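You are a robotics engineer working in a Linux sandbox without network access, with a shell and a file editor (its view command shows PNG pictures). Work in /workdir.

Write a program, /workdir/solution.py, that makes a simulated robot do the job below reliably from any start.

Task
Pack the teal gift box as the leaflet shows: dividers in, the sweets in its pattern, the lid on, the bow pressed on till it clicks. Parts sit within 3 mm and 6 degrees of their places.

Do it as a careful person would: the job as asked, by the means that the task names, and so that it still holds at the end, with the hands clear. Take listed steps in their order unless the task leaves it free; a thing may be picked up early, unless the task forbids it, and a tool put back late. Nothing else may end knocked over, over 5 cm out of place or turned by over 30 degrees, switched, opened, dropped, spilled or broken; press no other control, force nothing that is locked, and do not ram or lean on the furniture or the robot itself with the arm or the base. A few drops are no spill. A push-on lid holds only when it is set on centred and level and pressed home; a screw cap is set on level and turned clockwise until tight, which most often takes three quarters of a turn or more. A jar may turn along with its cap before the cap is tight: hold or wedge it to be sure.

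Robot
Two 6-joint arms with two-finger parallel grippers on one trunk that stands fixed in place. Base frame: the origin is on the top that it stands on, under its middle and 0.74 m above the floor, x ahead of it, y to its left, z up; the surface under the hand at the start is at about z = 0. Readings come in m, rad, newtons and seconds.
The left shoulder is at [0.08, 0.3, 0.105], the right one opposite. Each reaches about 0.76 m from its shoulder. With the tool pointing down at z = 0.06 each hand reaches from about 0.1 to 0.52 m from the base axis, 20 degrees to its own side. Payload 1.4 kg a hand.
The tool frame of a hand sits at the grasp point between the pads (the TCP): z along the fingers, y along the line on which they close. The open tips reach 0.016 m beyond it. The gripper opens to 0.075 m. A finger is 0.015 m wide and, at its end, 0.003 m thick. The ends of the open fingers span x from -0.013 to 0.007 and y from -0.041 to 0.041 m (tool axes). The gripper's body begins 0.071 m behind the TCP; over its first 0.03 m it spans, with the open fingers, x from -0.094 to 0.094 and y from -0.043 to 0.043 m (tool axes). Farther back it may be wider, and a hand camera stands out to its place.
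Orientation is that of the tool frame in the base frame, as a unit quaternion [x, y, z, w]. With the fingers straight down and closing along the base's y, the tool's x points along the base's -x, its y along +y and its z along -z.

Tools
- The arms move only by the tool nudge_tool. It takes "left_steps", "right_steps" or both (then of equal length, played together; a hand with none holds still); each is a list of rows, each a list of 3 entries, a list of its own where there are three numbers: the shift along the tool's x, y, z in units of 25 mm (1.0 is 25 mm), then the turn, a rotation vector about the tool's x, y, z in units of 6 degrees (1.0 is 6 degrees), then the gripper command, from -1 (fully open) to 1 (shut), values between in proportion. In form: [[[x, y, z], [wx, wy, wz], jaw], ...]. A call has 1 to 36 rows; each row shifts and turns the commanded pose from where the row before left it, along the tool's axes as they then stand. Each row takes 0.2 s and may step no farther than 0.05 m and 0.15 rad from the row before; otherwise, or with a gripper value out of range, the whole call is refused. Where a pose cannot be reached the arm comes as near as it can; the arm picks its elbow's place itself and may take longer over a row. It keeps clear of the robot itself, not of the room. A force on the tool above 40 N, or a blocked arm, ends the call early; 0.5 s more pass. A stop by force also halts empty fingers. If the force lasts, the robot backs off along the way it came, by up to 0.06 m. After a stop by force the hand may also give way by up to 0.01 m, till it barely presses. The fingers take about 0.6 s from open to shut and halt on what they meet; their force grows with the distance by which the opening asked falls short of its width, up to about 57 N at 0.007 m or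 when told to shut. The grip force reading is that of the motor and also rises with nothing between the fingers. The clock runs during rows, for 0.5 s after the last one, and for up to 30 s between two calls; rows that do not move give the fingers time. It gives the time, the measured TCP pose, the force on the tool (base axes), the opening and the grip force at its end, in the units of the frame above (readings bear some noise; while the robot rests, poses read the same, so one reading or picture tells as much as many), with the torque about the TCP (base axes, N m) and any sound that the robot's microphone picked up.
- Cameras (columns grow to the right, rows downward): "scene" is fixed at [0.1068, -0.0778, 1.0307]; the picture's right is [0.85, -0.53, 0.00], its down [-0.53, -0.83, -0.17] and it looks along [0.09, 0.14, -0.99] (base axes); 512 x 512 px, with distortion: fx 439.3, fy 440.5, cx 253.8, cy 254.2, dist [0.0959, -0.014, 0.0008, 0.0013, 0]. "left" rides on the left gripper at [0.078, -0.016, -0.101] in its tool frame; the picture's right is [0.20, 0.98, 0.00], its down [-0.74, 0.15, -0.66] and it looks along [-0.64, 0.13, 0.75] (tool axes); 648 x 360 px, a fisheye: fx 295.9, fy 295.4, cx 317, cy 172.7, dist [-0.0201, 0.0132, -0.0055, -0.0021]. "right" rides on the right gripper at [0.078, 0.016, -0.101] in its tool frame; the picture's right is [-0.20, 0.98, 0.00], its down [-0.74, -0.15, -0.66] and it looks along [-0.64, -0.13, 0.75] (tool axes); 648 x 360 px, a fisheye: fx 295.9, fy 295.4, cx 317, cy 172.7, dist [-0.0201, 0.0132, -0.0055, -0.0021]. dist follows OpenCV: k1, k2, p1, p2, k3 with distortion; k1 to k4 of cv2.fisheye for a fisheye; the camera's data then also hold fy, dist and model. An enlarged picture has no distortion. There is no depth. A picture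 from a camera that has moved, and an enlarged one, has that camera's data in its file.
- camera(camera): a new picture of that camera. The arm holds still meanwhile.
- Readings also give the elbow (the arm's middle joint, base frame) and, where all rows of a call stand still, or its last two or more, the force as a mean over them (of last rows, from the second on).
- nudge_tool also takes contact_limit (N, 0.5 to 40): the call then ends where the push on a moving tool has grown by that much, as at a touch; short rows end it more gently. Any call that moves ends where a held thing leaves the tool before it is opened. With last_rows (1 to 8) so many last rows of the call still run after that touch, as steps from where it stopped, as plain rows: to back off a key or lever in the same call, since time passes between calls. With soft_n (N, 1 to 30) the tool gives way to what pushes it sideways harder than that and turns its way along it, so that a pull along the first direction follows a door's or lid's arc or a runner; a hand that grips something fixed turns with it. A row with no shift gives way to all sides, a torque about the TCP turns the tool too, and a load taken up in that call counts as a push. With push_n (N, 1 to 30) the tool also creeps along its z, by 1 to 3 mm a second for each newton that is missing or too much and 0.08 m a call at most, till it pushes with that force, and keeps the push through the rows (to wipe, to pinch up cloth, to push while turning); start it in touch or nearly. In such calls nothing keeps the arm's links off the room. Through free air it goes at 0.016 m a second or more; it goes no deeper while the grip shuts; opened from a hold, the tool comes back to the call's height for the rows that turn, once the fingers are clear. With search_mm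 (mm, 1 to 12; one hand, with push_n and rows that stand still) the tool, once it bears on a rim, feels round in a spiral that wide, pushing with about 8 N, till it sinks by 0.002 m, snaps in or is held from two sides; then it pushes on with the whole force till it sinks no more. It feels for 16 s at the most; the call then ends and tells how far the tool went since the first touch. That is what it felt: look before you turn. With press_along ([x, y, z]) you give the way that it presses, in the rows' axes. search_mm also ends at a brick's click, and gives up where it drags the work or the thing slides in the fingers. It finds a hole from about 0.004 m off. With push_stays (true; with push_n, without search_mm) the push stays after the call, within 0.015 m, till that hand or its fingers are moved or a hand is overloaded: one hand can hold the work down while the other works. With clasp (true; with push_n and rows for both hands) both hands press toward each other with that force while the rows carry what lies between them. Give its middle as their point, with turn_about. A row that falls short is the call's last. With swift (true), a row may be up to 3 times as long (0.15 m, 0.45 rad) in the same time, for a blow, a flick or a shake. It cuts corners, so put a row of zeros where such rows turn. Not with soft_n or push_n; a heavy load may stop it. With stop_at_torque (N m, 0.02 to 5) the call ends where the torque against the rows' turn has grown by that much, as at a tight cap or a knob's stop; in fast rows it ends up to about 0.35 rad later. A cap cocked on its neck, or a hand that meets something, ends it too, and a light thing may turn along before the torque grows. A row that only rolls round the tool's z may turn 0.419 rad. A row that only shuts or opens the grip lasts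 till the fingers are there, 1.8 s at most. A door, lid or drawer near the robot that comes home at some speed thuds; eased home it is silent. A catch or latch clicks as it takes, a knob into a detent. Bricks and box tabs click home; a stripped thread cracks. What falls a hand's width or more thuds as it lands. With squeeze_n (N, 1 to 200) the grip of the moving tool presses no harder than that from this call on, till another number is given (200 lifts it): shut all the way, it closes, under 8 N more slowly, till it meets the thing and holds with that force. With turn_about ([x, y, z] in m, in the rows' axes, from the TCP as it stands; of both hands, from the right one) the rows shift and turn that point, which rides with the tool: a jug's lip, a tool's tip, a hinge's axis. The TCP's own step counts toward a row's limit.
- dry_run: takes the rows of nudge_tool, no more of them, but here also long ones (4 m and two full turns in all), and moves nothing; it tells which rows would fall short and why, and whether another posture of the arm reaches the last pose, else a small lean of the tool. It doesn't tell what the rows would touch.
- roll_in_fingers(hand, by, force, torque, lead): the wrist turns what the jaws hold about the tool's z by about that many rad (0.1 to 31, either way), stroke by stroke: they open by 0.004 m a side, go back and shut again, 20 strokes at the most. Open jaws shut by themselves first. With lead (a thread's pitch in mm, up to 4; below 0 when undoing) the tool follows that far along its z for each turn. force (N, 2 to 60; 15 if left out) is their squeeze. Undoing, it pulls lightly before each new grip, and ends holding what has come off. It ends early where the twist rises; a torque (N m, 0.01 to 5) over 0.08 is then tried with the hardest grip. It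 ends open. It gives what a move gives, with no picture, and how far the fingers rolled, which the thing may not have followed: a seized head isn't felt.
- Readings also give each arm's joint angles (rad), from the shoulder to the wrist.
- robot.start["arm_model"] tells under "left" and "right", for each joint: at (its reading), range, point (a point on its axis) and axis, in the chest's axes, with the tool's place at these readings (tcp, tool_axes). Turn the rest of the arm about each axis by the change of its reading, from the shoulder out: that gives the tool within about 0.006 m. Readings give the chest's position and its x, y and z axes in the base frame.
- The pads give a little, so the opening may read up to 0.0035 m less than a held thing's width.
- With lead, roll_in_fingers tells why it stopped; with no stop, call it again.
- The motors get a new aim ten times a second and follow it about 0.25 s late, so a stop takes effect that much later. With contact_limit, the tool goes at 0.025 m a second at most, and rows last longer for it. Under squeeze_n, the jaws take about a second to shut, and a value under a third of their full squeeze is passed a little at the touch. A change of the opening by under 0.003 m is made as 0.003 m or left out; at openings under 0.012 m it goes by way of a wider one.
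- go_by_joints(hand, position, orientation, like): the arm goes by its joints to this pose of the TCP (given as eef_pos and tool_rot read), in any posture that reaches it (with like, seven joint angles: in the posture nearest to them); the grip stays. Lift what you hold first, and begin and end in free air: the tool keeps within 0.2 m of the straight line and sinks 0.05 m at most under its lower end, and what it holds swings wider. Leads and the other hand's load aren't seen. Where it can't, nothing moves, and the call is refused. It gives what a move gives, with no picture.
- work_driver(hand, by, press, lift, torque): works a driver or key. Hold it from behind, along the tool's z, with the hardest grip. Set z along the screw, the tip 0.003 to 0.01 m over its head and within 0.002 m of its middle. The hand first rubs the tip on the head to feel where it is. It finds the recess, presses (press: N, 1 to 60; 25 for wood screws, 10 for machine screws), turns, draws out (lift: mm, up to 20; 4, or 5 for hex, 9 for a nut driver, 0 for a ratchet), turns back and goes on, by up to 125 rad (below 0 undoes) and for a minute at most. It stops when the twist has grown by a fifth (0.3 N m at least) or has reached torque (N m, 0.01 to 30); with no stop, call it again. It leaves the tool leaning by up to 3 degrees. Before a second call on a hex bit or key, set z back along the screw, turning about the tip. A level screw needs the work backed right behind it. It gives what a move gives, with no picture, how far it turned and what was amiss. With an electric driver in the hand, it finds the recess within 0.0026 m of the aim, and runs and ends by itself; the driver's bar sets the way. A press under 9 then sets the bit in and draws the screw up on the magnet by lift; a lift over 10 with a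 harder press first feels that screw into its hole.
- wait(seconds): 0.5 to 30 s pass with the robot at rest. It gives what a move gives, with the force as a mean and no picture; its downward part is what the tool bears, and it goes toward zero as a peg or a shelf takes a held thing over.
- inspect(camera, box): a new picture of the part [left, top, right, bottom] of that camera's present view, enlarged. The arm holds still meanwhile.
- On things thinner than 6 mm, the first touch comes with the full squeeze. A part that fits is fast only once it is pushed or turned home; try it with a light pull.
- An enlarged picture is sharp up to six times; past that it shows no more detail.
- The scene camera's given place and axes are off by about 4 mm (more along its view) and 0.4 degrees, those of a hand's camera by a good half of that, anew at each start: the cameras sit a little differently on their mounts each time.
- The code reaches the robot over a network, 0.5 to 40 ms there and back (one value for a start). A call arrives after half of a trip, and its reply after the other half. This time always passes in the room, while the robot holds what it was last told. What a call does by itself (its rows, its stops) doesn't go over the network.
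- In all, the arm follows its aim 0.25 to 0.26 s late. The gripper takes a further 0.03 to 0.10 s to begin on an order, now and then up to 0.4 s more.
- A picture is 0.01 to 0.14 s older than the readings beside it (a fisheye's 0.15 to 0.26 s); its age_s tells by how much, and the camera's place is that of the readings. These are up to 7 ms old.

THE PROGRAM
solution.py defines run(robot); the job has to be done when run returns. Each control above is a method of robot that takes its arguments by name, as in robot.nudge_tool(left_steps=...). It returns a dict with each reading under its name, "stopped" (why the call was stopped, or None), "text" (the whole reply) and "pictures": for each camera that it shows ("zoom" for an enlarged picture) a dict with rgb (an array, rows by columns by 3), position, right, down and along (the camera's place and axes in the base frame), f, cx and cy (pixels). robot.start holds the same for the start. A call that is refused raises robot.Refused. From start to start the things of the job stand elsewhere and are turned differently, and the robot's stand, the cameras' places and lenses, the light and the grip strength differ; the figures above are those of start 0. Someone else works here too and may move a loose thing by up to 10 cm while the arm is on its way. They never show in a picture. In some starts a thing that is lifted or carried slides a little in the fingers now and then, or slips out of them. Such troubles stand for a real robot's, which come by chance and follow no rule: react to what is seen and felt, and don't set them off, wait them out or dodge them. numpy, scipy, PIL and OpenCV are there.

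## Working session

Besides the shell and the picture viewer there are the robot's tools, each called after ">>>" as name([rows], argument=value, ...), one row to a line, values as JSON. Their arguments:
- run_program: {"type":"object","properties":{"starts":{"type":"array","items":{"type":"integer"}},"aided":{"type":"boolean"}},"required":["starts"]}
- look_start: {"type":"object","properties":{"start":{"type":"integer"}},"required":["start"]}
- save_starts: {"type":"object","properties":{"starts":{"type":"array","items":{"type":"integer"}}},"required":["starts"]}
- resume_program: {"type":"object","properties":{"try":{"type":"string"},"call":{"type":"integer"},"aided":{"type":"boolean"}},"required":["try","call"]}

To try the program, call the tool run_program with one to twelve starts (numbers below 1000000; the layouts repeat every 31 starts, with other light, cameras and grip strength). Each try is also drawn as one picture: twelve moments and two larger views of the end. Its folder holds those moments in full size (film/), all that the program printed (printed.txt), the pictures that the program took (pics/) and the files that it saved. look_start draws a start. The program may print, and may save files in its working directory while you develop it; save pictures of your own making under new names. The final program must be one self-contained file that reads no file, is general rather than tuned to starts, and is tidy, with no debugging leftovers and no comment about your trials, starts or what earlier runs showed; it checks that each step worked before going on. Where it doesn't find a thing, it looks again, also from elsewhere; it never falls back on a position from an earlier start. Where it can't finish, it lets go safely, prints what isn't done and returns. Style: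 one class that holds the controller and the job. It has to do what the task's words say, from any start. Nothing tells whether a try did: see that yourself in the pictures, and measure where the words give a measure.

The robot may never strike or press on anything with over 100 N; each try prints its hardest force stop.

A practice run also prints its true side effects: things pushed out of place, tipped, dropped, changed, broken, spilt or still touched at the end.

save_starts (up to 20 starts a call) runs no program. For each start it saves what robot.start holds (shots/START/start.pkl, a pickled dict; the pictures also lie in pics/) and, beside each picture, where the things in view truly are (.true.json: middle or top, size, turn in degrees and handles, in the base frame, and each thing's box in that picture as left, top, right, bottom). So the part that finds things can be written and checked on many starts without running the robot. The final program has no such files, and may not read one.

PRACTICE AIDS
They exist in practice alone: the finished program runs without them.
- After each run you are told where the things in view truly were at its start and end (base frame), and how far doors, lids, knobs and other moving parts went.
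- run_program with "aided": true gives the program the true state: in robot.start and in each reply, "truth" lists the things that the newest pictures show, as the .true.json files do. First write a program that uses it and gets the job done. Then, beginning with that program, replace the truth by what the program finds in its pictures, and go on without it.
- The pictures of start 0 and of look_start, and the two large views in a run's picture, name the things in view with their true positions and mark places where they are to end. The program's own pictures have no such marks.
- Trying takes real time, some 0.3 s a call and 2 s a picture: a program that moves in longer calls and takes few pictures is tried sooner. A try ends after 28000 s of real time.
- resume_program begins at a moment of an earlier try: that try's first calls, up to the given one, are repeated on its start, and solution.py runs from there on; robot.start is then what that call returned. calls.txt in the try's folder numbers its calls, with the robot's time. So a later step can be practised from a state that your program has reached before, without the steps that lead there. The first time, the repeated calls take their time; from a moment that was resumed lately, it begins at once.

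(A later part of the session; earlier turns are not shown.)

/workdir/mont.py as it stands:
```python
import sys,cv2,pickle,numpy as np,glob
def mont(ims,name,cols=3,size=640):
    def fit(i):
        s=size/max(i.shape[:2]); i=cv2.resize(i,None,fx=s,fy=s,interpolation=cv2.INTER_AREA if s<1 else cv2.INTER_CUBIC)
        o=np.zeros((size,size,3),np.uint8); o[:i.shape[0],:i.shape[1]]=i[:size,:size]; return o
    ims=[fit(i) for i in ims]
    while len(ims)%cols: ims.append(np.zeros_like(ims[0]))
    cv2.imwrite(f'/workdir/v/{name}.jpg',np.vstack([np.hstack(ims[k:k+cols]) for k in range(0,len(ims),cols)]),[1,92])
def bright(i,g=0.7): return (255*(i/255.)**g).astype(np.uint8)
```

```bash
cd /workdir && cat src/c_kin.py src/d_parts.py src/e_find.py
```

```text
# ---------------------------------------------------------------- arm kinematics

JOINTS = [0, 1, 3, 4, 5, 6]


def make_chain(model, chest):
    """The six moving joints of an arm in the base frame."""
    axes = Rotation.from_matrix(np.array(model["tool_axes"]).T).as_matrix()
    return {"at": np.array(model["at"])[JOINTS], "range": np.array(model["range"])[JOINTS],
            "points": apply(chest, np.array(model["point"])[JOINTS]),
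            "axes": unit(np.array(model["axis"])[JOINTS]) @ chest[:3, :3].T,
            "tool": chest @ pose(model["tcp"], axes)}


def forward(chain, angles):
    """The tool's pose, and each joint's point and axis, at these joint angles."""
    R, shift = np.eye(3), np.zeros(3)
    points, axes = np.empty((6, 3)), np.empty((6, 3))
    for k, turn in enumerate(chain["axes"] * (angles - chain["at"])[:, None]):
        points[k], axes[k] = R @ chain["points"][k] + shift, R @ chain["axes"][k]
        R = R @ cv2.Rodrigues(turn)[0]
        shift = points[k] - R @ chain["points"][k]
    return pose(shift, R) @ chain["tool"], points, axes


def jacobian(T, points, axes):
    return np.vstack([np.cross(axes, T[:3, 3] - points).T, axes.T])


def solve_angles(chain, goal, angles=None):
    """Joint angles that put the tool at the goal, or None where it is too far off."""
    if angles is None:
        way, known = goal[:2, 3] - chain["points"][0, :2], chain["tool"][:2, 3] - chain["points"][0, :2]
        swing = wrap(np.arctan2(way[1], way[0]) - np.arctan2(known[1], known[0]))
        angles = np.array([chain["at"][0] + swing * chain["axes"][0, 2], 0.2, 1.7, 1.1, np.pi / 2, 0.0])
        angles[5] = gap(goal, forward(chain, angles)[0])[3:] @ forward(chain, angles)[2][5]
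    for _ in range(25):
        T, points, axes = forward(chain, angles)
        error = gap(goal, T)
        if norm(error) < 2e-5:
            return np.r_[angles[:5], wrap(angles[5])]
        J = jacobian(T, points, axes)
        step = np.linalg.solve(J.T @ J + 1e-6 * np.eye(6), J.T @ error)
        angles = angles + step * min(1.0, 0.6 / np.abs(step).max())
    return None


def joint_room(chain, angles):
    """How far the joint nearest to a limit is from it; a nearly straight elbow counts as one."""
    if angles is None:
        return -1.0
    room = np.minimum(angles - chain["range"][:, 0], chain["range"][:, 1] - angles)
    return min(room.min(), 0.5 * (angles[2] - 0.45))


def pointing_down(position, yaw, lean=0.0):
    """A tool that points down with its camera looking toward yaw, leant so the tips point that way."""
    return pose(position, UP * yaw) @ pose(turn=(0, np.pi - lean, 0))


# ---------------------------------------------------------------- the parts and the hand

def slab(*levels):
    """A solid through level rectangles, each given as half length, half width and height in mm."""
    return solid([(i * a * MM, j * b * MM, z * MM) for a, b, z in levels for i in (-1, 1) for j in (-1, 1)])


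def lathe(levels, sides=20):
    """A round solid through level circles, each given as radius and height in mm."""
    turns = np.arange(sides) * 2 * np.pi / sides
    return solid([(r * MM * np.cos(a), r * MM * np.sin(a), z * MM) for r, z in levels for a in turns])


def upright(profile, thickness):
    """A plate that stands on the x axis, from the corners (x, z) of its face in mm."""
    return solid([(x * MM, side * thickness / 2 * MM, z * MM) for x, z in profile for side in (-1, 1)])


def divider_shape(half, notches, notched_up):
    """A divider, with its origin in the middle of its lower edge."""
    cuts = [-half] + [x + side * 1.9 for x in notches for side in (-1, 1)] + [half]
    pieces = [[(-half + 1.2, 0), (half - 1.2, 0), (half, 1.2), (half, 9), (-half, 9), (-half, 1.2)]]
    for a, b in zip(cuts[::2], cuts[1::2]):
        bevels = [(1.2, 16.8) if abs(x) == half else (1.7, 15.0) for x in (a, b)]
        pieces.append([(a, 8), (b, 8), (b, bevels[1][1]), (b - bevels[1][0], 18),
                       (a + bevels[0][0], 18), (a, bevels[0][1])])
    return [upright([(x, z if notched_up else 18 - z) for x, z in piece], 3.0) for piece in pieces]


def finger_shapes(opening, margin=0.0):
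    """Both fingers in the tool frame, grown by a margin in mm."""
    levels = [(15.8 + margin, -5.5, 0.0, 2.85), (-12, -25, 0.25, 7.55), (-38, -47, 2.3, 18.4)]
    if margin:
        levels.append((-50, -57, 3.2, 23.0))
    return [solid([(x * MM, side * (opening / 2 + y * MM), z * MM) for z, back, inner, outer in pair
                   for x in (6.3 + margin, back - margin) for y in (inner - margin, outer + margin)])
            for pair in zip(levels, levels[1:]) for side in (-1, 1)]


PALM = placed(pose((-0.023, 0, 0)), [slab((37, 90, -42), (37, 90, -70)), slab((37, 50, -70), (37, 50, -200))])
BOX = [slab((101, 77.5, 0), (101.5, 78, 0.5), (101.5, 78, 4), (101, 77.5, 4.5)),
       slab((96.5, 73.1, 1), (96.5, 73.1, 23.6), (95, 71.55, 26))]
DIVIDERS = {"long": divider_shape(92.0, (-47, 0, 47), True), "short": divider_shape(68.5, (-23.5, 23.5), False)}
SWEET = [lathe([(14.5 * np.cos(a), 14.9 + 14.6 * np.sin(a)) for a in np.radians([-20, 0, 18, 36, 54, 70, 85])]),
         lathe([(11.7, 0.2), (16.2, 12.4)])]
CAMERA_HOUSING = placed(pose((0.07, 0, 0)), [slab((25, 35, -87), (25, 35, -130))])
HAND_RIM = np.concatenate([np.linspace(*edge, 7) for s in PALM + CAMERA_HOUSING for edge in s["edges"]])
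BOX_WALLS = [placed(flat(x * MM, y * MM), [slab((a, b, 0), (a, b, 26))])[0]
             for x, y, a, b in ((94.5, 0, 2, 73), (-94.5, 0, 2, 73), (0, 71, 96.5, 2), (0, -71, 96.5, 2))]
POLE = [slab((50, 50, 0), (50, 50, 90))]
FINGER_TIP = 0.0158
FLOOR = 0.004
PITCH = 0.047
PATTERN = ["CKPC", "KPPK", "CPKC"]
FLAVOURS = {"C": "chocolate", "K": "coconut", "P": "pink"}


def sweet_kind(flavour):
    cells = [flat((column - 1.5) * PITCH, (1 - row) * PITCH, 0, FLOOR) for row, letters in enumerate(PATTERN)
             for column, letter in enumerate(letters) if FLAVOURS[letter] == flavour]
    return SimpleNamespace(
        name=flavour, shape=SWEET, colour="rough", finder=find_sweets, places=cells, turns=(12, 4),
        grasp=(0, 11), width=29.5, opening=48, parting=36, squeeze=4, top=29.5, entry=26, radius=0.0,
        found_within=spread((5, 5, 0.4), 0.1), slides_within=spread((1.5, 0.3, 1.5), 1))


def divider_kind(name, half, offset, places):
    return SimpleNamespace(
        name=name, shape=DIVIDERS[name], colour="gold", finder=find_dividers, places=places, turns=(2, 2),
        grasp=(-offset, 7), width=3, opening=24, parting=16, squeeze=200, top=18, entry=27, radius=half,
        found_within=spread((6, 5, 0.4), (1, 0.3, 2)), slides_within=spread((2, 0.3, 2), (0.7, 2, 0.5)))


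# ---------------------------------------------------------------- finding things anywhere on the table

TABLE = (np.array([0.0, -0.62]), np.array([0.60, 0.68]))


def top_view(pictures, height, cell, bounds=TABLE):
    """Pictures laid flat on a level plane, the sharpest on top: rows run along y, columns along x."""
    xs, ys = (np.arange(low, high, cell) for low, high in zip(*bounds))
    points = np.stack(np.broadcast_arrays(xs[None], ys[:, None], height), -1)
    rgb, sharpness = np.zeros(points.shape, np.uint8), np.zeros(points.shape[:2])
    for picture in pictures:
        local = apply(inv(picture["camera"]), points[::4, ::4])
        pixels, depth = (cv2.resize(a, None, fx=4, fy=4)[2:len(ys) + 2, 2:len(xs) + 2]
                         for a in (np.pad(b, ((0, 1), (0, 1), (0, 0)), "edge").astype(np.float32)
                                   for b in (project(picture, local), local)))
        sharp = picture["f"] / norm(depth) ** 2 * in_view(picture, pixels, 2) * (depth[..., 2] > 0.3 * norm(depth))
        if "hidden" in picture:
            sharp *= cv2.remap(picture["hidden"], pixels, None, cv2.INTER_NEAREST) == 0
        better = sharp > sharpness
        rgb[better] = cv2.remap(picture["rgb"], pixels, None, cv2.INTER_LINEAR)[better]
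        sharpness[better] = sharp[better]
    seen = sharpness > 0
    rgb[~seen] = np.median(rgb[seen], axis=0) if seen.any() else 0
    return {"rgb": rgb, "seen": seen, "points": points + np.r_[cell / 2, cell / 2, 0], "cell": cell}


def stencil(view, yaw, half_length, half_width, size):
    """A square mask that shows a rectangle of this size in mm, turned by yaw."""
    steps = np.arange(-size, size + 1) * view["cell"] / MM
    x, y = np.meshgrid(steps, steps)
    along, across = x * np.cos(yaw) + y * np.sin(yaw), y * np.cos(yaw) - x * np.sin(yaw)
    inside = np.minimum(half_length - np.abs(along), half_width - np.abs(across))
    return np.clip(inside * MM / view["cell"] + 0.5, 0, 1).astype(np.float32)


def patches(view, mask, close, trim, least):
    """The patches of a mask that lie wholly in view, each with its middle, size in mm and yaw.

    Gaps up to twice close are filled first, and then strands up to twice trim are dropped.
    """
    mask = mask.astype(np.uint8)
    for operation, radius in ((cv2.MORPH_CLOSE, close), (cv2.MORPH_OPEN, trim)):
        disc = cv2.getStructuringElement(cv2.MORPH_ELLIPSE, (2 * radius + 1,) * 2)
        mask = cv2.morphologyEx(mask, operation, disc)
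    labels, _ = ndimage.label(mask)
    fringe = ndimage.binary_dilation(~view["seen"], iterations=3, border_value=1)
    found = []
    for label, window in enumerate(ndimage.find_objects(labels), 1):
        inside = labels[window] == label
        if inside.sum() >= least and not fringe[window][inside].any():
            points = view["points"][window][inside][:, :2]
            middle, sizes, angle = cv2.minAreaRect((points / MM).astype(np.float32))
            found.append(SimpleNamespace(
                middle=np.array(middle) * MM, length=max(sizes), width=min(sizes), area=inside.sum(),
                yaw=(angle + 90 * (sizes[1] > sizes[0])) * DEG))
    return found


def round_patches(view, mask, close, trim, low, high):
    """Middles of the patches that a round thing makes, also seen at a slant; the roundest first."""
    found = [p for p in patches(view, mask, close, trim, 0.5 * low ** 2)
             if low < p.width < high and p.length < 2.6 * p.width and p.area > 0.65 * p.length * p.width]
    return [p.middle for p in sorted(found, key=lambda p: p.length / p.width)]


def find_box(pictures):
    """The pose at which the box's rim best suits the teal in the pictures."""
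    view = top_view(pictures, 0.015, 3 * MM)
    teal = (tint(view, "teal") > 0).astype(np.float32)
    best = (0.25, [])
    for yaw in np.arange(0, np.pi, 3 * DEG):
        inner, outer, around = (stencil(view, yaw, 99 + k, 75.5 + k, 50) for k in (-10, 0, 12))
        rim, ring = outer - inner, around - outer
        score = cv2.filter2D(teal, -1, rim / rim.sum() - ring / ring.sum(), borderType=cv2.BORDER_CONSTANT)
        spot = np.unravel_index(score.argmax(), score.shape)
        if score[spot] > best[0]:
            best = (score[spot], [flat(*view["points"][spot][:2], yaw)])
    return {"box": best[1]}


def find_dividers(pictures):
    view = top_view(pictures, 0.019, MM)
    streaks = patches(view, tint(view, "gold") > 0, 3, 0, 300)
    return {kind: [flat(*p.middle, p.yaw, 0.008) for p in streaks
                   if -10 < p.length - length < 28 and p.width < 34 and p.area > 2.4 * p.length]
            for kind, length in (("long", 184), ("short", 137))}


def find_lid(pictures):
    """The lid is clear, so it is found by its gold stud."""
    view = top_view(pictures, 0.041, MM)
    return {"lid": [flat(*xy) for xy in round_patches(view, tint(view, "gold") > 0, 3, 1, 10, 25)]}


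def find_bow(pictures):
    view = top_view(pictures, 0.012, MM)
    return {"bow": [flat(*xy) for xy in round_patches(view, tint(view, "red") > 0, 4, 5, 38, 60)]}


def find_sweets(pictures, bounds=TABLE):
    """Sweets are round patches that are dark brown, pink or speckled."""
    view = top_view(pictures, 0.018, MM, bounds)
    red, green, blue = np.moveaxis(cv2.GaussianBlur(view["rgb"].astype(np.float32), (0, 0), 1.5), 2, 0)
    other = (tint(view, "teal") > 0) | (tint(view, "gold") > 0)
    pink = ((red - green) / (red + green + 12) > 0.17) & (blue > np.maximum(0.92 * green, 0.36 * red))
    pink &= red > 0.7 * np.median(red)
    dark = (green < 0.42 * np.median(green)) & (red > green) & (red < 2.2 * green) & ~pink
    shade = np.log(view["rgb"].sum(2, dtype=np.float32) + 30)
    grain = cv2.medianBlur(np.abs(shade - cv2.medianBlur(shade, 5)), 5)
    speckled = (grain > max(0.012, 2.5 * np.median(grain[view["seen"]]))) & ~dark & ~pink & ~other
    speckled &= green > 0.6 * np.median(green)
    find_sweets.view = dict(view, masks=[dark, speckled, pink])  #dev
    return {kind: [flat(*xy, 0, 0.004) for xy in round_patches(view, mask, 2, 7, 21, 40)]
            for kind, mask in (("chocolate", dark), ("coconut", speckled), ("pink", pink))}


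STEPS = [divider_kind("long", 0.092, 35, [flat(0, side * PITCH / 2, 0, FLOOR) for side in (-1, 1)]),
         divider_kind("short", 0.068, 9, [flat(k * PITCH, 0, np.pi / 2, FLOOR) for k in (0, -1, 1)]),
         sweet_kind("chocolate"), sweet_kind("coconut"), sweet_kind("pink")]
```

```bash
cd /workdir && cat src/f_robot.py
```

```text
# ---------------------------------------------------------------- the controller and the job

HANDS = ("left", "right")
FULL_OPENING = 0.075
DEAD_BAND = np.array([6.5, 10.3, 7.5, 7.5, 6.3, 6.3]) * 1e-3
DITHER = np.array([9, 12, -11, 7.5, 5, 9]) * 1e-3
TRAVEL_HEIGHT = 0.095
SLOTS = {"left": slice(0, 30), "right": slice(30, 60), "scene": slice(60, 66),
         "box": slice(66, 72), "part": slice(72, 78)}
ARM_ERRORS = np.array([[0.03, 0.02, 0.02, 0.03, 0.03, 0.035],
                       [0.0, 0.03, 0.03, 0.15, 0.15, 0.15],
                       [0.001, 0.001, 0.0015, 0.006, 0.006, 0.0],
                       [0.0012, 0.0012, 0.0012, 0.007, 0.007, 0.005],
                       [0.002, 0.002, 0.002, 0.005, 0.005, 0.005]])
OFFSET, SAG, BASE, LOCAL, MOUNT = range(5)


class Unfinished(Exception):
    """The job cannot be finished."""


class GiftBoxPacker:
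    """Moves the arms, keeps track of where things truly are, and packs the box.

    The arms are not where they read. One Kalman filter therefore estimates each arm's errors
    (joint offsets, sag, its base, a rest that holds near the last look only, its camera's mount)
    together with the scene camera, the box and the part that is being worked on.
    """

    def __init__(self, robot):
        self.robot, self.reading = robot, robot.start
        chest = pose(self.reading["chest position"], np.array(self.reading["chest axes"]).T)
        self.arms = {}
        for hand in HANDS:
            self.arms[hand] = arm = SimpleNamespace(
                chain=make_chain(self.reading["arm_model"][hand], chest), jaw=-1.0,
                mount=inv(self.read_pose(hand)) @ given_pose(self.reading["pictures"][hand]))
            self.rebase(hand)
            arm.looked_from = arm.aim
        self.state = np.zeros(78)
        self.covariance = np.diag(np.r_[np.tile(ARM_ERRORS.ravel(), 2), np.zeros(18)] ** 2)
        self.anchors = {}
        self.assume("scene", given_pose(self.reading["pictures"]["scene"]), spread((4, 4, 8), 0.4))
        self.assume("box", np.eye(4), spread(1, 1))
        self.assume("part", np.eye(4), spread(1, 1))
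        self.holder, self.kind = None, None
        self.views, self.packed = [], []

    # ------------------------------------------------------------ where things are

    def read_pose(self, hand):
        turn = Rotation.from_quat(self.reading[hand + "_tool_rot"]).as_matrix()
        return pose(self.reading[hand + "_eef_pos"], turn)

    def read_angles(self, hand):
        coarse = np.array(self.reading[hand + "_joint angles"])[JOINTS]
        fine = solve_angles(self.arms[hand].chain, self.read_pose(hand), coarse)
        return coarse if fine is None else fine

    def opening(self, hand):
        return self.reading[hand + "_opening"]

    def kinship(self, hand, angles):
        """How much of the error that the last look found still holds at these joint angles."""
        return np.exp(-(norm(angles - self.arms[hand].looked_from) / 0.9) ** 2)

    def tool(self, hand, angles=None, state=None):
        """The true pose of the tool at these joint readings (the present ones if left out)."""
        chain = self.arms[hand].chain
        angles = self.read_angles(hand) if angles is None else angles
        errors = (self.state if state is None else state)[SLOTS[hand]].reshape(5, 6)
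        T, points, axes = forward(chain, angles)
        lever = -np.cross(axes, apply(T, (-0.03, 0, -0.08)) - points)[:, 2]
        T = forward(chain, angles + errors[OFFSET] + errors[SAG] * lever)[0]
        foot = pose(chain["points"][0])
        return moved(stepped(foot, errors[BASE]) @ inv(foot) @ T, errors[LOCAL] * self.kinship(hand, angles))

    def mount(self, hand, state=None):
        return stepped(self.arms[hand].mount, (self.state if state is None else state)[SLOTS[hand]][24:])

    def estimate(self, slot, state=None):
        """The pose of the scene camera, the box or the part; a held part's is in its tool's frame."""
        return stepped(self.anchors[slot], (self.state if state is None else state)[SLOTS[slot]])

    def camera(self, name, angles=None, state=None):
        if name == "scene":
            return self.estimate("scene", state)
        return self.tool(name, angles, state) @ self.mount(name, state)

    def assume(self, slot, T, covariance):
        """Starts the estimate of a pose anew."""
        index = SLOTS[slot]
        self.anchors[slot], self.state[index] = T, 0
        self.covariance[index], self.covariance[:, index] = 0, 0
        self.covariance[index, index] = covariance

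    def doubt(self, slot, covariance):
        self.covariance[SLOTS[slot], SLOTS[slot]] += covariance

    def angles_for(self, hand, goal):
        """Joint readings at which the tool is truly at the goal, or None if that is out of reach."""
        chain = self.arms[hand].chain
        angles = solve_angles(chain, goal)
        for _ in range(3):
            if joint_room(chain, angles) < -0.15:
                return None
            aim = forward(chain, angles)[0] @ inv(self.tool(hand, angles)) @ goal
            angles = solve_angles(chain, aim, angles)
        return angles if joint_room(chain, angles) > 0.025 else None

    # ------------------------------------------------------------ looking

    def picture(self, name, box=None):
        reply = self.robot.camera(camera=name) if box is None else self.robot.inspect(camera=name, box=box)
        picture = dict(reply["pictures"][name if box is None else "zoom"])
        picture["cx"], picture["cy"] = picture["cx"] - 0.5, picture["cy"] - 0.5
        if name in HANDS:
            self.carry_errors_over(name)
        picture["camera"] = self.camera(name)
        return picture

    def enlarged(self, name, point, radius):
        """An enlarged picture of what lies within this radius of a point in the base frame."""
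        lens = self.robot.start["pictures"][name]
        size = np.array(lens["rgb"].shape[1::-1])
        local = apply(inv(self.camera(name)), point)
        half = int(np.clip(lens["f"] * radius / norm(local), size[0] / 12, size[1] / 2))
        middle = np.clip(project(lens, local), half, size - half).astype(int)
        return self.picture(name, np.r_[middle - half, middle + half].tolist())

    def carry_errors_over(self, hand):
        """Lets the local part of an arm's error fade with the way gone since its last look."""
        angles = self.read_angles(hand)
        if np.array_equal(angles, self.arms[hand].looked_from):
            return
        kept = self.kinship(hand, angles)
        index = slice(SLOTS[hand].start + 18, SLOTS[hand].start + 24)
        self.state[index] *= kept
        self.covariance[index] *= kept
        self.covariance[:, index] *= kept
        self.covariance[index, index] += (1 - kept ** 2) * np.diag(ARM_ERRORS[LOCAL] ** 2) + spread(0.6, 0.15)
        self.arms[hand].looked_from = angles

    def arm_shapes(self, hand):
        """Rough solids round an arm and its hand, in the base frame."""
        T, joints, _ = forward(self.arms[hand].chain, self.read_angles(hand))
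        cube = np.array(list(itertools.product((-0.038, 0.038), repeat=3)))
        return ([solid(np.r_[a + cube, b + cube]) for a, b in zip(joints, joints[1:])]
                + placed(T, finger_shapes(self.opening(hand), 10) + PALM + CAMERA_HOUSING))

    def blockers(self, name):
        """What of the robot hides a camera's view, in that camera's frame."""
        if name == "scene":
            return placed(inv(self.camera(name)), POLE + self.arm_shapes("left") + self.arm_shapes("right"))
        return placed(inv(self.mount(name)), finger_shapes(self.opening(name), 1.5) + PALM)

    def measure(self, seen, pictures, solids, colour, blockers, least=0.55, floor=(0.15, 0.1)):
        """Fits solids whose pose in the camera is seen(state), and takes a good fit into the filter.

        The floor is the part of the fit's error, in mm and degrees, that no count of edges removes.
        """
        guess = seen(self.state)
        slopes = np.column_stack([step_of(inv(guess) @ seen(self.state + 1e-5 * e))
                                  for e in np.eye(len(self.state))]) / 1e-5
        prior = slopes @ self.covariance @ slopes.T + spread(0.01, 0.005)
        fit = fit_outline(pictures, solids, colour, guess, 2 * prior, blockers)
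        self.note("fit", fit=fit, guess=guess, prior=prior, colour=colour, pictures=pictures, solids=solids, blockers=blockers)  #dev
        if fit["share"] < least or fit["count"] < 15:
            return False
        noise = np.linalg.inv(fit["information"] + 1e-6 * np.linalg.inv(prior)) + spread(*floor)
        innovation = step_of(inv(guess) @ fit["pose"])
        innovation += np.linalg.inv(fit["information"] + 1e-6 * np.linalg.inv(prior)) @ np.linalg.solve(2 * prior, innovation)
        weights = np.linalg.inv(prior + noise)
        if innovation @ weights @ innovation > 60:
            self.note("surprise", value=innovation @ weights @ innovation)  #dev
            return False
        target = stepped(guess, prior @ weights @ innovation)
        for _ in range(2):
            miss = step_of(inv(seen(self.state)) @ target)
            self.state += self.covariance @ slopes.T @ np.linalg.solve(prior, miss)
        self.covariance -= self.covariance @ slopes.T @ weights @ slopes @ self.covariance
        return True

    def sight(self, name, pictures, slot, solids, colour, in_box=(), **options):
        """Measures the box or the part in pictures that this camera has just taken.

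        Solids that stand in the box, given in its frame, are known to hide what is behind them.
        """
        angles = self.read_angles(name) if name in HANDS else None

        def seen(state, slot=slot):
            if slot == "part" and self.holder == name:
                return inv(self.mount(name, state)) @ self.estimate(slot, state)
            return inv(self.camera(name, angles, state)) @ self.estimate(slot, state)

        blockers = self.blockers(name) + placed(seen(self.state, "box"), in_box)
        if slot == "box" and self.holder == name:
            blockers += placed(seen(self.state, "part"), self.kind.shape)
        return self.measure(seen, pictures, solids, colour, blockers, **options)

    def sight_fingers(self, hand, picture):
        """Finds how the camera sits on its hand from the outline of the fingers."""
        return self.measure(lambda state: inv(self.mount(hand, state)), [picture],
                            finger_shapes(self.opening(hand)), "dark",
                            placed(inv(self.mount(hand)), PALM), least=0.4)

    # ------------------------------------------------------------ moving

    def rebase(self, hand):
        """Takes the present reading for the commanded pose."""
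        arm = self.arms[hand]
        arm.aim = self.read_angles(hand)
        arm.command = forward(arm.chain, arm.aim)[0]

    def play(self, paths, **options):
        """Plays joint paths, given by hand, as rows; tells whether they ran to their end."""
        rows = {hand: self.rows_for(hand, path) for hand, path in paths.items()}
        count = max(len(steps) for steps in rows.values())
        for hand, steps in rows.items():
            steps += [[[0, 0, 0], [0, 0, 0], self.arms[hand].jaw]] * (count - len(steps))
        for first in range(0, count, 36):
            self.reading = self.robot.nudge_tool(
                **{hand + "_steps": steps[first:first + 36] for hand, steps in rows.items()}, **options)
            if self.reading["stopped"] or "out of reach" in self.reading["text"]:
                self.note("stopped", text=self.reading["text"][:400])  #dev
                for hand in paths:
                    self.rebase(hand)
                return False
        return True

    def rows_for(self, hand, path):
        arm, rows = self.arms[hand], []
        for angles in path:
            step = gap(forward(arm.chain, angles)[0], arm.command)
            parts = int(max(norm(step[:3]) / 0.04, norm(step[3:]) / 0.125, np.abs(angles - arm.aim).max() / 0.25)) + 1
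            for between in np.linspace(arm.aim, angles, parts + 1)[1:]:
                T = forward(arm.chain, between)[0]
                step = step_of(inv(arm.command) @ T)
                rows.append([(step[:3] / 0.025).tolist(), (step[3:] / (6 * DEG)).tolist(), arm.jaw])
                arm.command = T
            arm.aim = angles
        return rows

    def sweep(self, hand, start, end, pace):
        """A joint path that swings the tool about the arm's foot and keeps what it holds level."""
        chain = self.arms[hand].chain
        A, B = forward(chain, start)[0], forward(chain, end)[0]
        foot, swing = chain["points"][0], (end[0] - start[0]) * chain["axes"][0, 2]
        turn = swing + (end[5] - start[5]) * chain["axes"][5, 2]
        turn += wrap(yaw_of(B @ inv(A)) - turn)
        tip = rotvec(inv(A) @ pose(turn=-turn * UP) @ B)
        reach = apply(pose(turn=-swing * UP), B[:3, 3] - foot) + foot - A[:3, 3]
        length = norm(reach) + abs(swing) * norm(B[:2, 3] - foot[:2])
        count = int(max(length / pace, (abs(turn) + norm(tip)) / 0.09)) + 2
        path = [start]
        for share in 0.5 - 0.5 * np.cos(np.linspace(0, np.pi, count + 1)[1:]):
            position = apply(pose(foot, share * swing * UP), A[:3, 3] + share * reach - foot)
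            goal = pose(position, (pose(turn=share * turn * UP) @ A @ pose(turn=share * tip))[:3, :3])
            angles = solve_angles(chain, goal, path[-1])
            path.append(angles if joint_room(chain, angles) > 0.02 else start + share * (end - start))
        return path[1:-1] + [end]

    def line(self, hand, start, end, pace):
        """A straight path, commanded ahead by each joint's friction so that it stays straight."""
        chain = self.arms[hand].chain
        A, B = forward(chain, start)[0], forward(chain, end)[0]
        step = gap(B, A)
        path, last = [], start
        for share in np.linspace(0, 1, int(norm(step[:3]) / pace) + 2)[1:]:
            angles = solve_angles(chain, moved(A, share * step), last)
            last = start + share * (end - start) if angles is None else angles
            lead = DEAD_BAND * np.clip(2 * (last - start) / DEAD_BAND, -1, 1)
            path.append(np.clip(last + lead, chain["range"][:, 0] + 0.01, chain["range"][:, 1] - 0.01))
        return path + [path[-1], end]

    def overhead(self, hand, T, height):
        """Joint angles for this pose lifted to a height, drawn toward the arm's foot if need be."""
        inward = unit(np.r_[self.arms[hand].chain["points"][0, :2] - T[:2, 3], 0])
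        for pull in np.arange(0, 0.2, 0.01):
            angles = self.angles_for(hand, moved(T, UP * max(0, height - T[2, 3]) + pull * inward))
            if angles is not None:
                return angles
        return self.arms[hand].aim

    def route(self, hand, goal, height=TRAVEL_HEIGHT):
        """The joint path to a goal, by way of a clear height unless it is close by."""
        start, end = self.arms[hand].aim, self.angles_for(hand, goal)
        if end is None:
            return None
        here = self.tool(hand, start)
        step = gap(goal, here)
        stops = [start, end]
        if norm(step[:2]) > 0.025 or norm(step[3:]) > 0.3:
            stops[1:1] = [self.overhead(hand, T, height) for T in (here, goal)]
        return [angles for a, b in zip(stops, stops[1:]) if np.abs(a - b).max() > 1e-3
                for angles in self.sweep(hand, a, b, 0.024)] + [end]

    def go(self, hand, goal, height=TRAVEL_HEIGHT):
        """Moves to a goal and shakes the joints, ever less, so that they rest free of friction."""
        path = self.route(hand, goal, height)
        if path is None:
            return False
        end = path.pop()
        shakes = [end + DITHER * size * (-1) ** k for k, size in enumerate(np.linspace(2.1, 0.7, 7))]
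        done = self.play({hand: path + shakes + [end] * 3})
        self.rebase(hand)
        return done

    def glide(self, hand, goal, pace=0.006, **options):
        """Moves in a straight line, as into or out of a tight place."""
        end = self.angles_for(hand, goal)
        return end is not None and self.play({hand: self.line(hand, self.arms[hand].aim, end, pace)}, **options)

    def set_jaw(self, hand, opening):
        self.arms[hand].jaw = float(np.clip(1 - 2 * opening / FULL_OPENING, -1, 1))

    def grip(self, hand, opening, **options):
        self.set_jaw(hand, opening)
        self.play({hand: [self.arms[hand].aim] * 2}, **options)

    def facing(self, hand, point):
        """The yaw from the arm's foot toward a point."""
        way = point[:2] - self.arms[hand].chain["points"][0, :2]
        return np.arctan2(way[1], way[0])

    def park(self, *hands, swing=95 * DEG):
        """Folds these arms in and swings them outward by this much, clear of the work."""
        paths = {}
        for hand in hands:
            foot = self.arms[hand].chain["points"][0]
            yaw = np.sign(foot[1]) * swing
            goal = pointing_down((foot[0] + 0.12 * np.cos(yaw), foot[1] + 0.12 * np.sin(yaw), 0.11), yaw)
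            if norm(gap(goal, self.tool(hand))[:3]) > 0.03:
                paths[hand] = self.route(hand, goal, 0.11)
        if paths:
            self.play(paths)
```

```bash
cd /workdir && cat src/g_job.py; cat dev.py build.py off.py
```

```text
    # ------------------------------------------------------------ finding things

    def view_pose(self, hand, point, roll=0.0, height=0.09, nearest=0.0):
        """A pose within reach from which the hand's camera sees a point, or None."""
        facing = self.facing(hand, point)
        for back in np.arange(nearest, 0.3, 0.02):
            for lean in (0, 12 * DEG, 24 * DEG):
                yaw = facing + roll * max(0, 1 - back / 0.12)
                spot = point[:2] - back * np.array([np.cos(facing), np.sin(facing)])
                goal = pointing_down(np.r_[spot, height], yaw, lean)
                if self.strain(hand, goal, 0) < np.inf:
                    return goal
        return None

    def masked(self, name, picture):
        picture["hidden"] = shadow(picture, self.blockers(name))
        return picture

    def scene_views(self, swing):
        """Enlarged pictures of the whole table, with the arms swung aside."""
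        self.park(*HANDS, swing=swing)
        lens = self.robot.start["pictures"]["scene"]
        table = np.stack(np.meshgrid(np.linspace(0.08, 0.52, 12), np.linspace(-0.52, 0.58, 28), 0), -1)
        pixels = project(lens, apply(inv(self.camera("scene")), table.reshape(-1, 3)))
        size = int(0.36 * lens["rgb"].shape[0])
        corners = itertools.product(np.linspace(0, lens["rgb"].shape[0] - size, 3).astype(int), repeat=2)
        return [self.masked("scene", self.picture("scene", np.r_[corner, np.add(corner, size)].tolist()))
                for corner in corners if (np.abs(pixels - corner - size / 2).max(1) < 0.42 * size).any()]

    def hand_views(self):
        """Pictures of the table that the free hands take from several places."""
        views = []
        for hand in (hand for hand in HANDS if hand != self.holder):
            self.park(*HANDS)
            self.set_jaw(hand, FULL_OPENING)
            foot = self.arms[hand].chain["points"][0]
            for radius, facing, yaw in ((0.15, 35, 60), (0.3, 15, 55), (0.3, 0, 0), (0.32, -35, -20),
                                        (0.33, -55, -55), (0.17, -45, -45), (0.15, 0, 0)):
                facing, yaw = np.sign(foot[1]) * DEG * np.array([facing, yaw])
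                spot = foot[:2] + radius * np.array([np.cos(facing), np.sin(facing)])
                if self.go(hand, pointing_down(np.r_[spot, 0.135], yaw), 0.135):
                    views.append(self.masked(hand, self.picture(hand)))
        self.park(*HANDS)
        return views

    def search(self, finder, enough):
        """Runs a finder on ever more thorough looks over the table, till what it finds is enough."""
        found = finder(self.views) if self.views else None
        for look in range(3 * (found is None or not enough(found))):
            self.views = (self.hand_views() if look == 2 else
                          self.views[:look and None] + self.scene_views((95 * DEG, -35 * DEG)[look]))
            found = finder(self.views)
            self.note("search", look=look, found={k: len(v) for k, v in found.items()})  #dev
            if enough(found):
                break
        return found

    def locate_box(self):
        """Finds the box anew, wherever it is, and keeps its ends as they were."""
        found = self.search(find_box, lambda found: found["box"])["box"]
        if not found:
            raise Unfinished("the box is not to be found")
        T = flat(*found[0][:2, 3], yaw_of(self.estimate("box")) + wrap(
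            yaw_of(found[0]) - yaw_of(self.estimate("box")), np.pi))
        self.assume("box", T, spread((10, 10, 0.3), (0.05, 0.05, 3)))
        self.sight("scene", [self.enlarged("scene", T[:3, 3], 0.16)], "box", BOX, "teal", least=0.4)

    def wide_pictures(self, hand):
        return [self.picture(hand), self.picture(hand, [144, 0, 504, 360])]

    def sight_box(self, hand, pictures):
        """Measures the box; if it is not quite where it was, then once more with more doubt."""
        inside = [s for kind, place in self.packed if kind.colour == "rough" for s in placed(place, SWEET)]
        for shift, turn in ((0.2, 0.1), (6, 3)):
            self.doubt("box", spread((shift, shift, 0), (0, 0, turn)))
            if self.sight(hand, pictures, "box", BOX, "teal", inside):
                return True
        return False

    def calibrate(self, hand):
        """Learns an arm's errors from its fingers and from views of the box."""
        views = [(0, FULL_OPENING), (-75 * DEG, 0.03), (75 * DEG, 0.055)]
        for _ in range(6):
            self.park(*set(HANDS) - {hand})
            self.set_jaw(hand, views[0][1])
            self.go(hand, self.view_pose(hand, self.estimate("box")[:3, 3], views[0][0]))
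            pictures = self.wide_pictures(hand)
            self.sight_fingers(hand, pictures[1])
            if not self.sight_box(hand, pictures):
                self.views = []
                self.locate_box()
            elif views.pop(0) and not views:
                return

    # ------------------------------------------------------------ planning

    def strain(self, hand, T, clearance):
        """How awkward it is to hold the tool at a pose and this far above it; infinite if it cannot be."""
        chain = self.arms[hand].chain
        roll = abs(wrap(yaw_of(T) + np.pi - self.facing(hand, T[:3, 3])))
        posts = [(0, 0)] + [arm.chain["points"][0, :2] + (0.01, 0) for arm in self.arms.values()]
        space = norm(apply(T, HAND_RIM)[:, None, :2] - posts).min()
        if roll > 2.3 or space < 0.025 or norm(T[:2, 3] - chain["points"][0, :2]) > 0.62:
            return np.inf
        room = min(joint_room(chain, self.angles_for(hand, raised(T, h))) for h in {0, clearance})
        return np.inf if room < 0.06 else 6 * max(0, 0.25 - room) + 0.1 * roll + 30 * max(0, 0.065 - space)

    def easiest(self, hand, T, turns, grasp, clearance):
        """Among the turned poses that are alike for a part, the easiest to reach, with its strain."""
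        facing = self.facing(hand, T[:3, 3])
        options = sorted((T @ flat(0, 0, 2 * np.pi * k / turns) for k in range(turns)),
                         key=lambda option: abs(wrap(yaw_of(option) - facing)))
        return min(((self.strain(hand, option @ grasp, clearance), option) for option in options[:3]),
                   key=lambda pair: pair[0])

    def plan(self, kind, sources, goals):
        """For each source and goal, the easiest way to carry the part from the one to the other."""
        ways = [[SimpleNamespace(cost=np.inf) for _ in goals] for _ in sources]
        for lean, hand in itertools.product(np.radians([0, 10, 19, 27]), HANDS):
            tips = pointing_down((kind.grasp[0] * MM, 0, kind.grasp[1] * MM), 0, lean)
            grasp = tips @ pose((0, 0, -FINGER_TIP))
            if max(way.cost for row in ways for way in row) < 1.5 * lean:
                break
            picks = [self.easiest(hand, T, kind.turns[0], grasp, 0.04) for T in sources]
            puts = [self.easiest(hand, T, kind.turns[1], grasp, 0.04) for T in goals]
            for (i, pick), (j, put) in itertools.product(enumerate(picks), enumerate(puts)):
                cost = pick[0] + put[0] + 1.5 * lean
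                if cost < ways[i][j].cost:
                    ways[i][j] = SimpleNamespace(cost=cost, hand=hand, grasp=grasp, source=pick[1], goal=put[1])
        return ways

    # ------------------------------------------------------------ taking and placing

    def settle(self, hand, aim, hover, look, tolerance):
        """Hovers over the pose that aim gives, looking and correcting till the tool is right above it."""
        back = 0.022 * flat(0, 0, yaw_of(aim()))[:3, 0]
        for attempt in range(6):
            goal = raised(aim(), hover)
            if not (attempt == 0 and self.go(hand, moved(goal, back + 0.012 * UP)) or self.go(hand, goal)):
                return False
            if not look(attempt):
                return False
            miss = gap(raised(aim(), hover), self.tool(hand))
            error = norm(miss[:2]) + self.kind.radius * norm(miss[3:]) + 0.2 * abs(miss[2])
            self.note("settle", miss=np.r_[miss[:3] * 1e3, miss[3:] / DEG], error=error * 1e3)  #dev
            if error < tolerance * (1 + 0.2 * attempt):
                return True
        return False

    def close_pictures(self, hand, part):
        """A picture of a part at this pose: a wide one of a large part, an enlarged one of a small part."""
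        if self.kind.radius:
            return [self.picture(hand, [144, 0, 504, 360])]
        return [self.enlarged(hand, apply(part, UP * self.kind.top * MM / 2), 0.045)]

    def contents(self):
        return BOX_WALLS + [s for kind, place in self.packed for s in placed(place, kind.shape)]

    def sight_part(self, hand, pictures=None):
        part = self.estimate("part") if self.holder is None else self.tool(hand) @ self.estimate("part")
        return self.sight(hand, pictures or self.close_pictures(hand, part), "part", self.kind.shape,
                          self.kind.colour, self.contents(), least=0.45)

    def take(self, way):
        """Picks the part up; tells whether it is in the hand."""
        hand, kind = way.hand, self.kind
        self.park(*set(HANDS) - {hand})
        self.assume("part", way.source, kind.found_within)
        self.set_jaw(hand, kind.opening * MM)

        def aim():
            return self.estimate("part") @ way.grasp

        hover = (kind.top - kind.grasp[1] + 8) * MM
        if not self.settle(hand, aim, hover, lambda attempt: self.sight_part(hand), 1.8 * MM):
            return False
        self.glide(hand, aim())
        self.note("down", miss=gap(aim(), self.tool(hand))[:3] * 1e3, part=self.estimate("part"), F=self.reading[hand + "_force"])  #dev
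        self.grip(hand, 0, squeeze_n=kind.squeeze)
        held = inv(self.tool(hand)) @ self.estimate("part")
        tilt = rotvec(held @ way.grasp)[1]
        self.assume("part", pose(held[:3, 3] * (1, 0, 1), (pose(turn=(0, tilt, 0)) @ inv(way.grasp))[:3, :3]),
                    kind.slides_within / 9)
        self.holder = hand
        self.note("grip", opening=self.opening(hand) * 1e3, F=self.reading[hand + "_grip_force"], held=self.estimate("part") @ way.grasp)  #dev
        self.glide(hand, raised(self.tool(hand, self.arms[hand].aim), 0.025))
        return True

    def put(self, way, place):
        """Sets the held part down at a place that is given in the box's frame."""
        hand, kind = way.hand, self.kind

        def aim():
            return self.estimate("box") @ place @ inv(self.estimate("part"))

        def look(attempt):
            pictures = self.wide_pictures(hand)
            self.doubt("part", kind.slides_within / (1 + 8 * bool(attempt)))
            return self.sight_box(hand, pictures) and self.sight_part(hand, pictures[1:] if kind.radius else None)

        if not self.settle(hand, aim, kind.entry * MM, look, 1.0 * MM):
            return False
        self.note("held", held=self.estimate("part") @ way.grasp, opening=self.opening(hand) * 1e3)  #dev
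        self.glide(hand, raised(aim(), -0.5 * MM), 0.004)
        self.note("down", miss=gap(aim(), self.tool(hand))[:3] * 1e3, F=self.reading[hand + "_force"])  #dev
        self.release(hand)
        return True

    def release(self, hand):
        """Lets go and draws the hand straight up; the part is then looked for where it was left."""
        self.assume("part", self.tool(hand) @ self.estimate("part"), spread(1.5, 1.0))
        self.holder = None
        self.grip(hand, self.kind.parting * MM, squeeze_n=200)
        self.glide(hand, raised(self.tool(hand, self.arms[hand].aim), 0.03))

    def check(self, hand, place):
        """How far the part that was just set down is from its place, in the box's frame."""
        self.set_jaw(hand, 0.06)
        self.go(hand, self.tool(hand))
        pictures = self.wide_pictures(hand)
        if not self.kind.radius:
            self.assume("part", flat(*self.estimate("part")[:2, 3], 0, FLOOR), spread((2, 2, 0.3), 0.1))
        if self.sight_box(hand, pictures) and self.sight_part(hand, pictures[1:] if self.kind.radius else None):
            return gap(inv(self.estimate("box")) @ self.estimate("part"), place)
        return None

    def pack_all(self, kind):
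        self.kind = kind
        sources = self.search(kind.finder, lambda found: len(found[kind.name]) >= len(kind.places))[kind.name]
        places = list(kind.places)
        while places:
            ways = self.plan(kind, sources, [self.estimate("box") @ place for place in places])
            costs = np.minimum([[way.cost for way in row] for row in ways], 100)
            i, j = min(zip(*optimize.linear_sum_assignment(costs)), key=lambda pair: pair[1])
            way, place = ways[i][j], inv(self.estimate("box")) @ ways[i][j].goal
            self.note("plan", kind=kind.name, hand=way.hand, cost=way.cost, grasp=way.grasp, source=way.source, place=place)  #dev
            if not (self.take(way) and self.put(way, place)):
                raise Unfinished("failed")
            miss = self.check(way.hand, place)
            self.note("check", miss=None if miss is None else np.r_[miss[:3] * 1e3, miss[3:] / DEG])  #dev
            self.packed.append((kind, place))
            sources.pop(i), places.pop(j)

    def pack(self):
        self.locate_box()
        for hand in HANDS[::-1]:
            self.calibrate(hand)
        for kind in STEPS:
            self.pack_all(kind)
        self.park(*HANDS)


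import pickle,time,traceback
np.set_printoptions(precision=1,suppress=True,linewidth=200)
NOTES=[];LOG=[]
class Rec:
    def __init__(s,robot):
        s._r=robot;s.start=robot.start;s.Refused=robot.Refused;s.calls=[];s.truth={};s._keep('start',{},robot.start)
    def _keep(s,name,k,r):
        t=r.get('text','')
        if 'sound' in t or 'hear' in t: LOG.append('%d SOUND %s'%(len(s.calls),[l for l in t.split('\n') if 'sound' in l or 'hear' in l]))
        d={a:b for a,b in r.items() if a!='pictures'}
        for c,p in r.get('pictures',{}).items(): p['id']='%03d_%s'%(len(s.calls),c)
        d['pictures']={c:{a:b for a,b in p.items() if a!='rgb'} for c,p in r.get('pictures',{}).items()}
        s.calls.append((name,k,d));s.last=r
    def __getattr__(s,name):
        f=getattr(s._r,name)
        def g(**k):
            r=f(**k);s._keep(name,k,r);return r
        return g
def _note(self,tag,**k):
    n=len(self.robot.calls)-1;line=''
    if 'pictures' in k: k['pictures']=[p['id'] for p in k['pictures']]
    if tag=='fit':
        f=k['fit'];d=step_of(inv(k['guess'])@f['pose']);f.pop('miss',None)
        line='%s %s share %.2f n %d d %s %s sd %s'%(k['colour'],k['pictures'][0],f['share'],f['count'],d[:3]*1e3,d[3:]/DEG,np.sqrt(np.diag(k['prior']))[:3]*1e3)
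        k['solids']=[s['corners'].astype(np.float32) for s in k['solids']];k['blockers']=[s['corners'].astype(np.float32) for s in k['blockers']]
    else: line=' '.join('%s=%s'%(a,('%s %s'%(b[:3,3]*1e3,rotvec(b)/DEG) if getattr(b,'shape',0)==(4,4) else round(float(b),3) if isinstance(b,(float,np.floating)) else b)) for a,b in k.items())
    k['box']=self.estimate('box') if 'box' in self.anchors else None
    if tag=='check' and 'truth' in self.robot.last:
        tr=self.robot.last['truth'];b=[t for t in tr if 'box' in t['name']]
        if b:
            B=flat(*b[0]['centre'][:2],b[0]['yaw']*DEG)
            if abs(wrap(yaw_of(B)-yaw_of(k['box'])))>2: B=B@flat(0,0,np.pi)
            e=apply(inv(k['box']),self.estimate('part')[:3,3]);L=[apply(inv(B),t['centre']) for t in tr if self.kind.name in t['name']]
            if L: line+=' est %s true %s'%(e*1e3,min(L,key=lambda x:norm(x-e))*1e3)
    NOTES.append((n,tag,k));LOG.append('%d t%.0f %s %s'%(n,self.reading['t'],tag,line))
GiftBoxPacker.note=_note
def run(robot):
    rec=Rec(robot);t=time.time();p=None
    try:
        p=GiftBoxPacker(rec);(experiment if 'experiment' in globals() else GiftBoxPacker.pack)(p)
    except Exception: print(traceback.format_exc()[-120:]);LOG.append(traceback.format_exc())
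    if type(robot).__name__!='Fake':
        pickle.dump((rec.calls,NOTES,p and p.state),open('log.pkl','wb'));open('log.txt','w').write('\n'.join(LOG)+'\n')
    print('real %.0f s cpu %.0f'%(time.time()-t,time.process_time()))
    return p
import sys,glob
src=''.join(open(f).read() for f in sorted(glob.glob('/workdir/src/*.py')))
if sys.argv[1:]==['final']:
    src=''.join(l for l in src.splitlines(True) if '#dev' not in l)
else:
    src+=open('/workdir/dev.py').read()+''.join(open(f).read() for f in sys.argv[1:])
compile(src,'solution.py','exec');open('/workdir/solution.py','w').write(src);print(len(src.splitlines()),'lines')
import pickle,cv2,sys,json,glob,numpy as np
from mont import *
exec(open('/workdir/solution.py').read())
class Fake:
    replay=1
    class Refused(Exception): pass
    def __init__(s,start): s.start=start
def packer(i): return GiftBoxPacker(Rec(Fake(pickle.load(open(f'/workdir/shots/{i}/start.pkl','rb')))))
def load(run): return pickle.load(open(f'/workdir/runs/{run}/log.pkl','rb'))
def picfile(run,calls,id):
    ids=['%03d_%s'%(i,c) for i,x in enumerate(calls) for c in sorted(x[2]['pictures'])]
    fs=sorted(glob.glob(f'/workdir/runs/{run}/pics/*.png'),key=lambda f:(int(f.split('/')[-1].split('_')[0]),f))
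    assert len(fs)==len(ids),(len(fs),len(ids))
    return fs[ids.index(id)]
def pic(run,calls,id,shift=True):
    n,c=id.split('_');p=dict(calls[int(n)][2]['pictures'][c]);p['rgb']=cv2.imread(picfile(run,calls,id))[...,::-1].copy()
    if shift: p['cx']-=.5;p['cy']-=.5
    return p
def overlay(p,T,solids,blockers=(),im=None,col=(0,0,255),s=1):
    if im is None: im=cv2.resize(bright(p['rgb'][...,::-1]),None,fx=s,fy=s,interpolation=cv2.INTER_CUBIC)
    P,N=outline(p,T,solids,blockers)
    for u in project(p,apply(T,P)): cv2.circle(im,tuple(np.round(((u+.5)*s-.5)*16).astype(int).tolist()),14,col,-1,cv2.LINE_AA,4)
    return im
def showfits(run,ns,name='a',cols=3,size=640,which=-1):
    calls,notes,_=load(run);ims={}
    for n,tag,k in notes:
        if tag=='fit' and n in ns:
            id=k['pictures'][which];p=pic(run,calls,id);S=[solid(c) for c in k['solids']];B=[solid(c) for c in k['blockers']]
            im=overlay(p,k['guess'],S,B,ims.get(id),(255,80,0));ims[id]=overlay(p,k['fit']['pose'],S,B,im)
    for id,im in ims.items(): cv2.putText(im,id,(5,20),0,.7,(255,255,255),2)
    mont(list(ims.values()),name,cols,size)
def showpics(run,ns,name='a',cols=3,size=640):
    ims=[];calls=load(run)[0]
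    for n in ns:
        for c in calls[n][2]['pictures']:
            im=bright(cv2.imread(picfile(run,calls,'%03d_%s'%(n,c))));cv2.putText(im,str(n),(5,20),0,.7,(255,255,255),2);ims.append(im)
    mont(ims,name,cols,size)
def jpic(run,id):
    p=json.load(open(f'/workdir/runs/{run}/pics/{id}.json'));p['rgb']=cv2.imread(f'/workdir/runs/{run}/pics/{id}.png')[...,::-1].copy();p['cx']-=.5;p['cy']-=.5;return p
def getfit(run,n,colour=None,i=-1):
    calls,notes,_=load(run);k=[k for m,tag,k in notes if m==n and tag=='fit' and colour in(None,k['colour'])][i]
    return k,[pic(run,calls,id) for id in k['pictures']],[solid(c) for c in k['solids']],[solid(c) for c in k['blockers']]
def zoomfit(run,n,colour=None,s=3,i=-1,T=None,S=None):
    k,P,S0,B=getfit(run,n,colour,i);p=P[-1];T=k['fit']['pose'] if T is None else T;S=S or S0
    im=overlay(p,T,S,B,s=s);u=project(p,apply(T,outline(p,T,S,B)[0]))
    if not len(u): return im
    c=(u.min(0)+u.max(0))/2;h=max(np.ptp(u,axis=0).max()/2+15,40)
    return cv2.getRectSubPix(im,(int(2*h*s),)*2,tuple((c*s).tolist()))
```

```bash
cd /workdir && cat mont.py lay.py; ls runs; ls runs/007_start2/pics | head -80; cat e4.py | head -60
```

```text
import sys,cv2,pickle,numpy as np,glob
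def mont(ims,name,cols=3,size=640):
    def fit(i):
        s=size/max(i.shape[:2]); i=cv2.resize(i,None,fx=s,fy=s,interpolation=cv2.INTER_AREA if s<1 else cv2.INTER_CUBIC)
        o=np.zeros((size,size,3),np.uint8); o[:i.shape[0],:i.shape[1]]=i[:size,:size]; return o
    ims=[fit(i) for i in ims]
    while len(ims)%cols: ims.append(np.zeros_like(ims[0]))
    cv2.imwrite(f'/workdir/v/{name}.jpg',np.vstack([np.hstack(ims[k:k+cols]) for k in range(0,len(ims),cols)]),[1,92])
def bright(i,g=0.7): return (255*(i/255.)**g).astype(np.uint8)
import json,pickle,numpy as np,cv2
def things(i):
    T={}
    for c in ['scene','left','right']:
        for t in json.load(open(f'shots/{i}/pics/000_{c}.true.json'))['things']:
            T[(t['name'],tuple(t['centre']))]=t
    return list(T.values())
def sweets(i):
    S=[np.array(t['centre'][:2]) for t in things(i) if 'sweet' in t['name']]
    return np.array(S+[S[6]+S[8]-S[4],S[7]+S[8]-S[4]])
def cells(i):
    b=things(i)[0]; a=np.radians(b['yaw']); u=np.array([np.cos(a),np.sin(a)]); v=np.array([-u[1],u[0]])
    return np.array([np.array(b['centre'][:2])+0.047*(c-1.5)*u+0.047*(r-1)*v for r in range(3) for c in range(4)])
003_start2
004_start2
005_start2
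006_start2
006_start33
007_start2
008_start2
009_start2
010_start31
010_start35
010_start38
010_start41
010_start46
010_start53
010_start55
010_start61
011_start31
011_start46
012_start35
012_start38
012_start46
012_start53
013_start31
013_start38
014_start31
014_start38
000_left.json
000_left.png
000_right.json
000_right.png
000_scene.json
000_scene.png
006_right.json
006_right.png
007_zoom.json
007_zoom.png
008_zoom.json
008_zoom.png
010_right.json
010_right.png
011_zoom.json
011_zoom.png
012_zoom.json
012_zoom.png
015_right.json
015_right.png
016_zoom.json
016_zoom.png
017_zoom.json
017_zoom.png
022_left.json
022_left.png
023_zoom.json
023_zoom.png
025_left.json
025_left.png
026_zoom.json
026_zoom.png
028_left.json
028_left.png
029_zoom.json
029_zoom.png
032_left.json
032_left.png
033_zoom.json
033_zoom.png
035_left.json
035_left.png
036_zoom.json
036_zoom.png
038_scene.json
038_scene.png
040_left.json
040_left.png
042_left.json
042_left.png
043_zoom.json
043_zoom.png
def run(robot):
    x=X(robot)
    x.go('left',down(.31,.11,.125,-32),hold=2)
    x.go('right',down(.22,-.1,.11,50,30))
    x.go('right',down(.24,-.01,.085,58,48),hold=3)
    for yaw in (-32,13,-122):
        x.jaw['left']=0.2
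        x.go('left',down(.31,.11,.115,yaw),hold=3)
        p=x.pic('right',tag='side');x.pic('right',zbox(p,[.31,.11,.135],60),tag='side');x.pic('left',[214,60,434,280],tag='side')
    x.go('right',down(.22,-.15,.11,50,30))
    x.go('left',down(.30,.11,.115,-20))
    for T in (down(.33,.06,.10,-20,15),down(.42,.04,.10,-35,10),down(.40,.05,.10,-80,0),down(.425,.03,.07,-80,0),down(.425,.03,.07,10,0)):
        x.go('left',T,hold=3);x.pic('left',tag='lid');x.pic('left',[94,0,554,360],tag='lid')
    x.go('left',down(.30,.3,.115,0))
    x.pic('scene',tag='bow')
    for T in (down(.2,.33,.07,17,0),down(.17,.33,.07,17,25)):
        x.go('left',T,hold=3);p=x.pic('left',tag='bow')
        c=p['rgb'].astype(int);m=(c[...,0]>3*c[...,1])&(c[...,0]>50);m[250:]=0;v,u=np.nonzero(m)
        if len(u):
            u,v=int(np.median(u)),max(55,int(np.median(v)));x.pic('left',[u-55,v-55,u+55,v+55],tag='bow')
    x.save()
```

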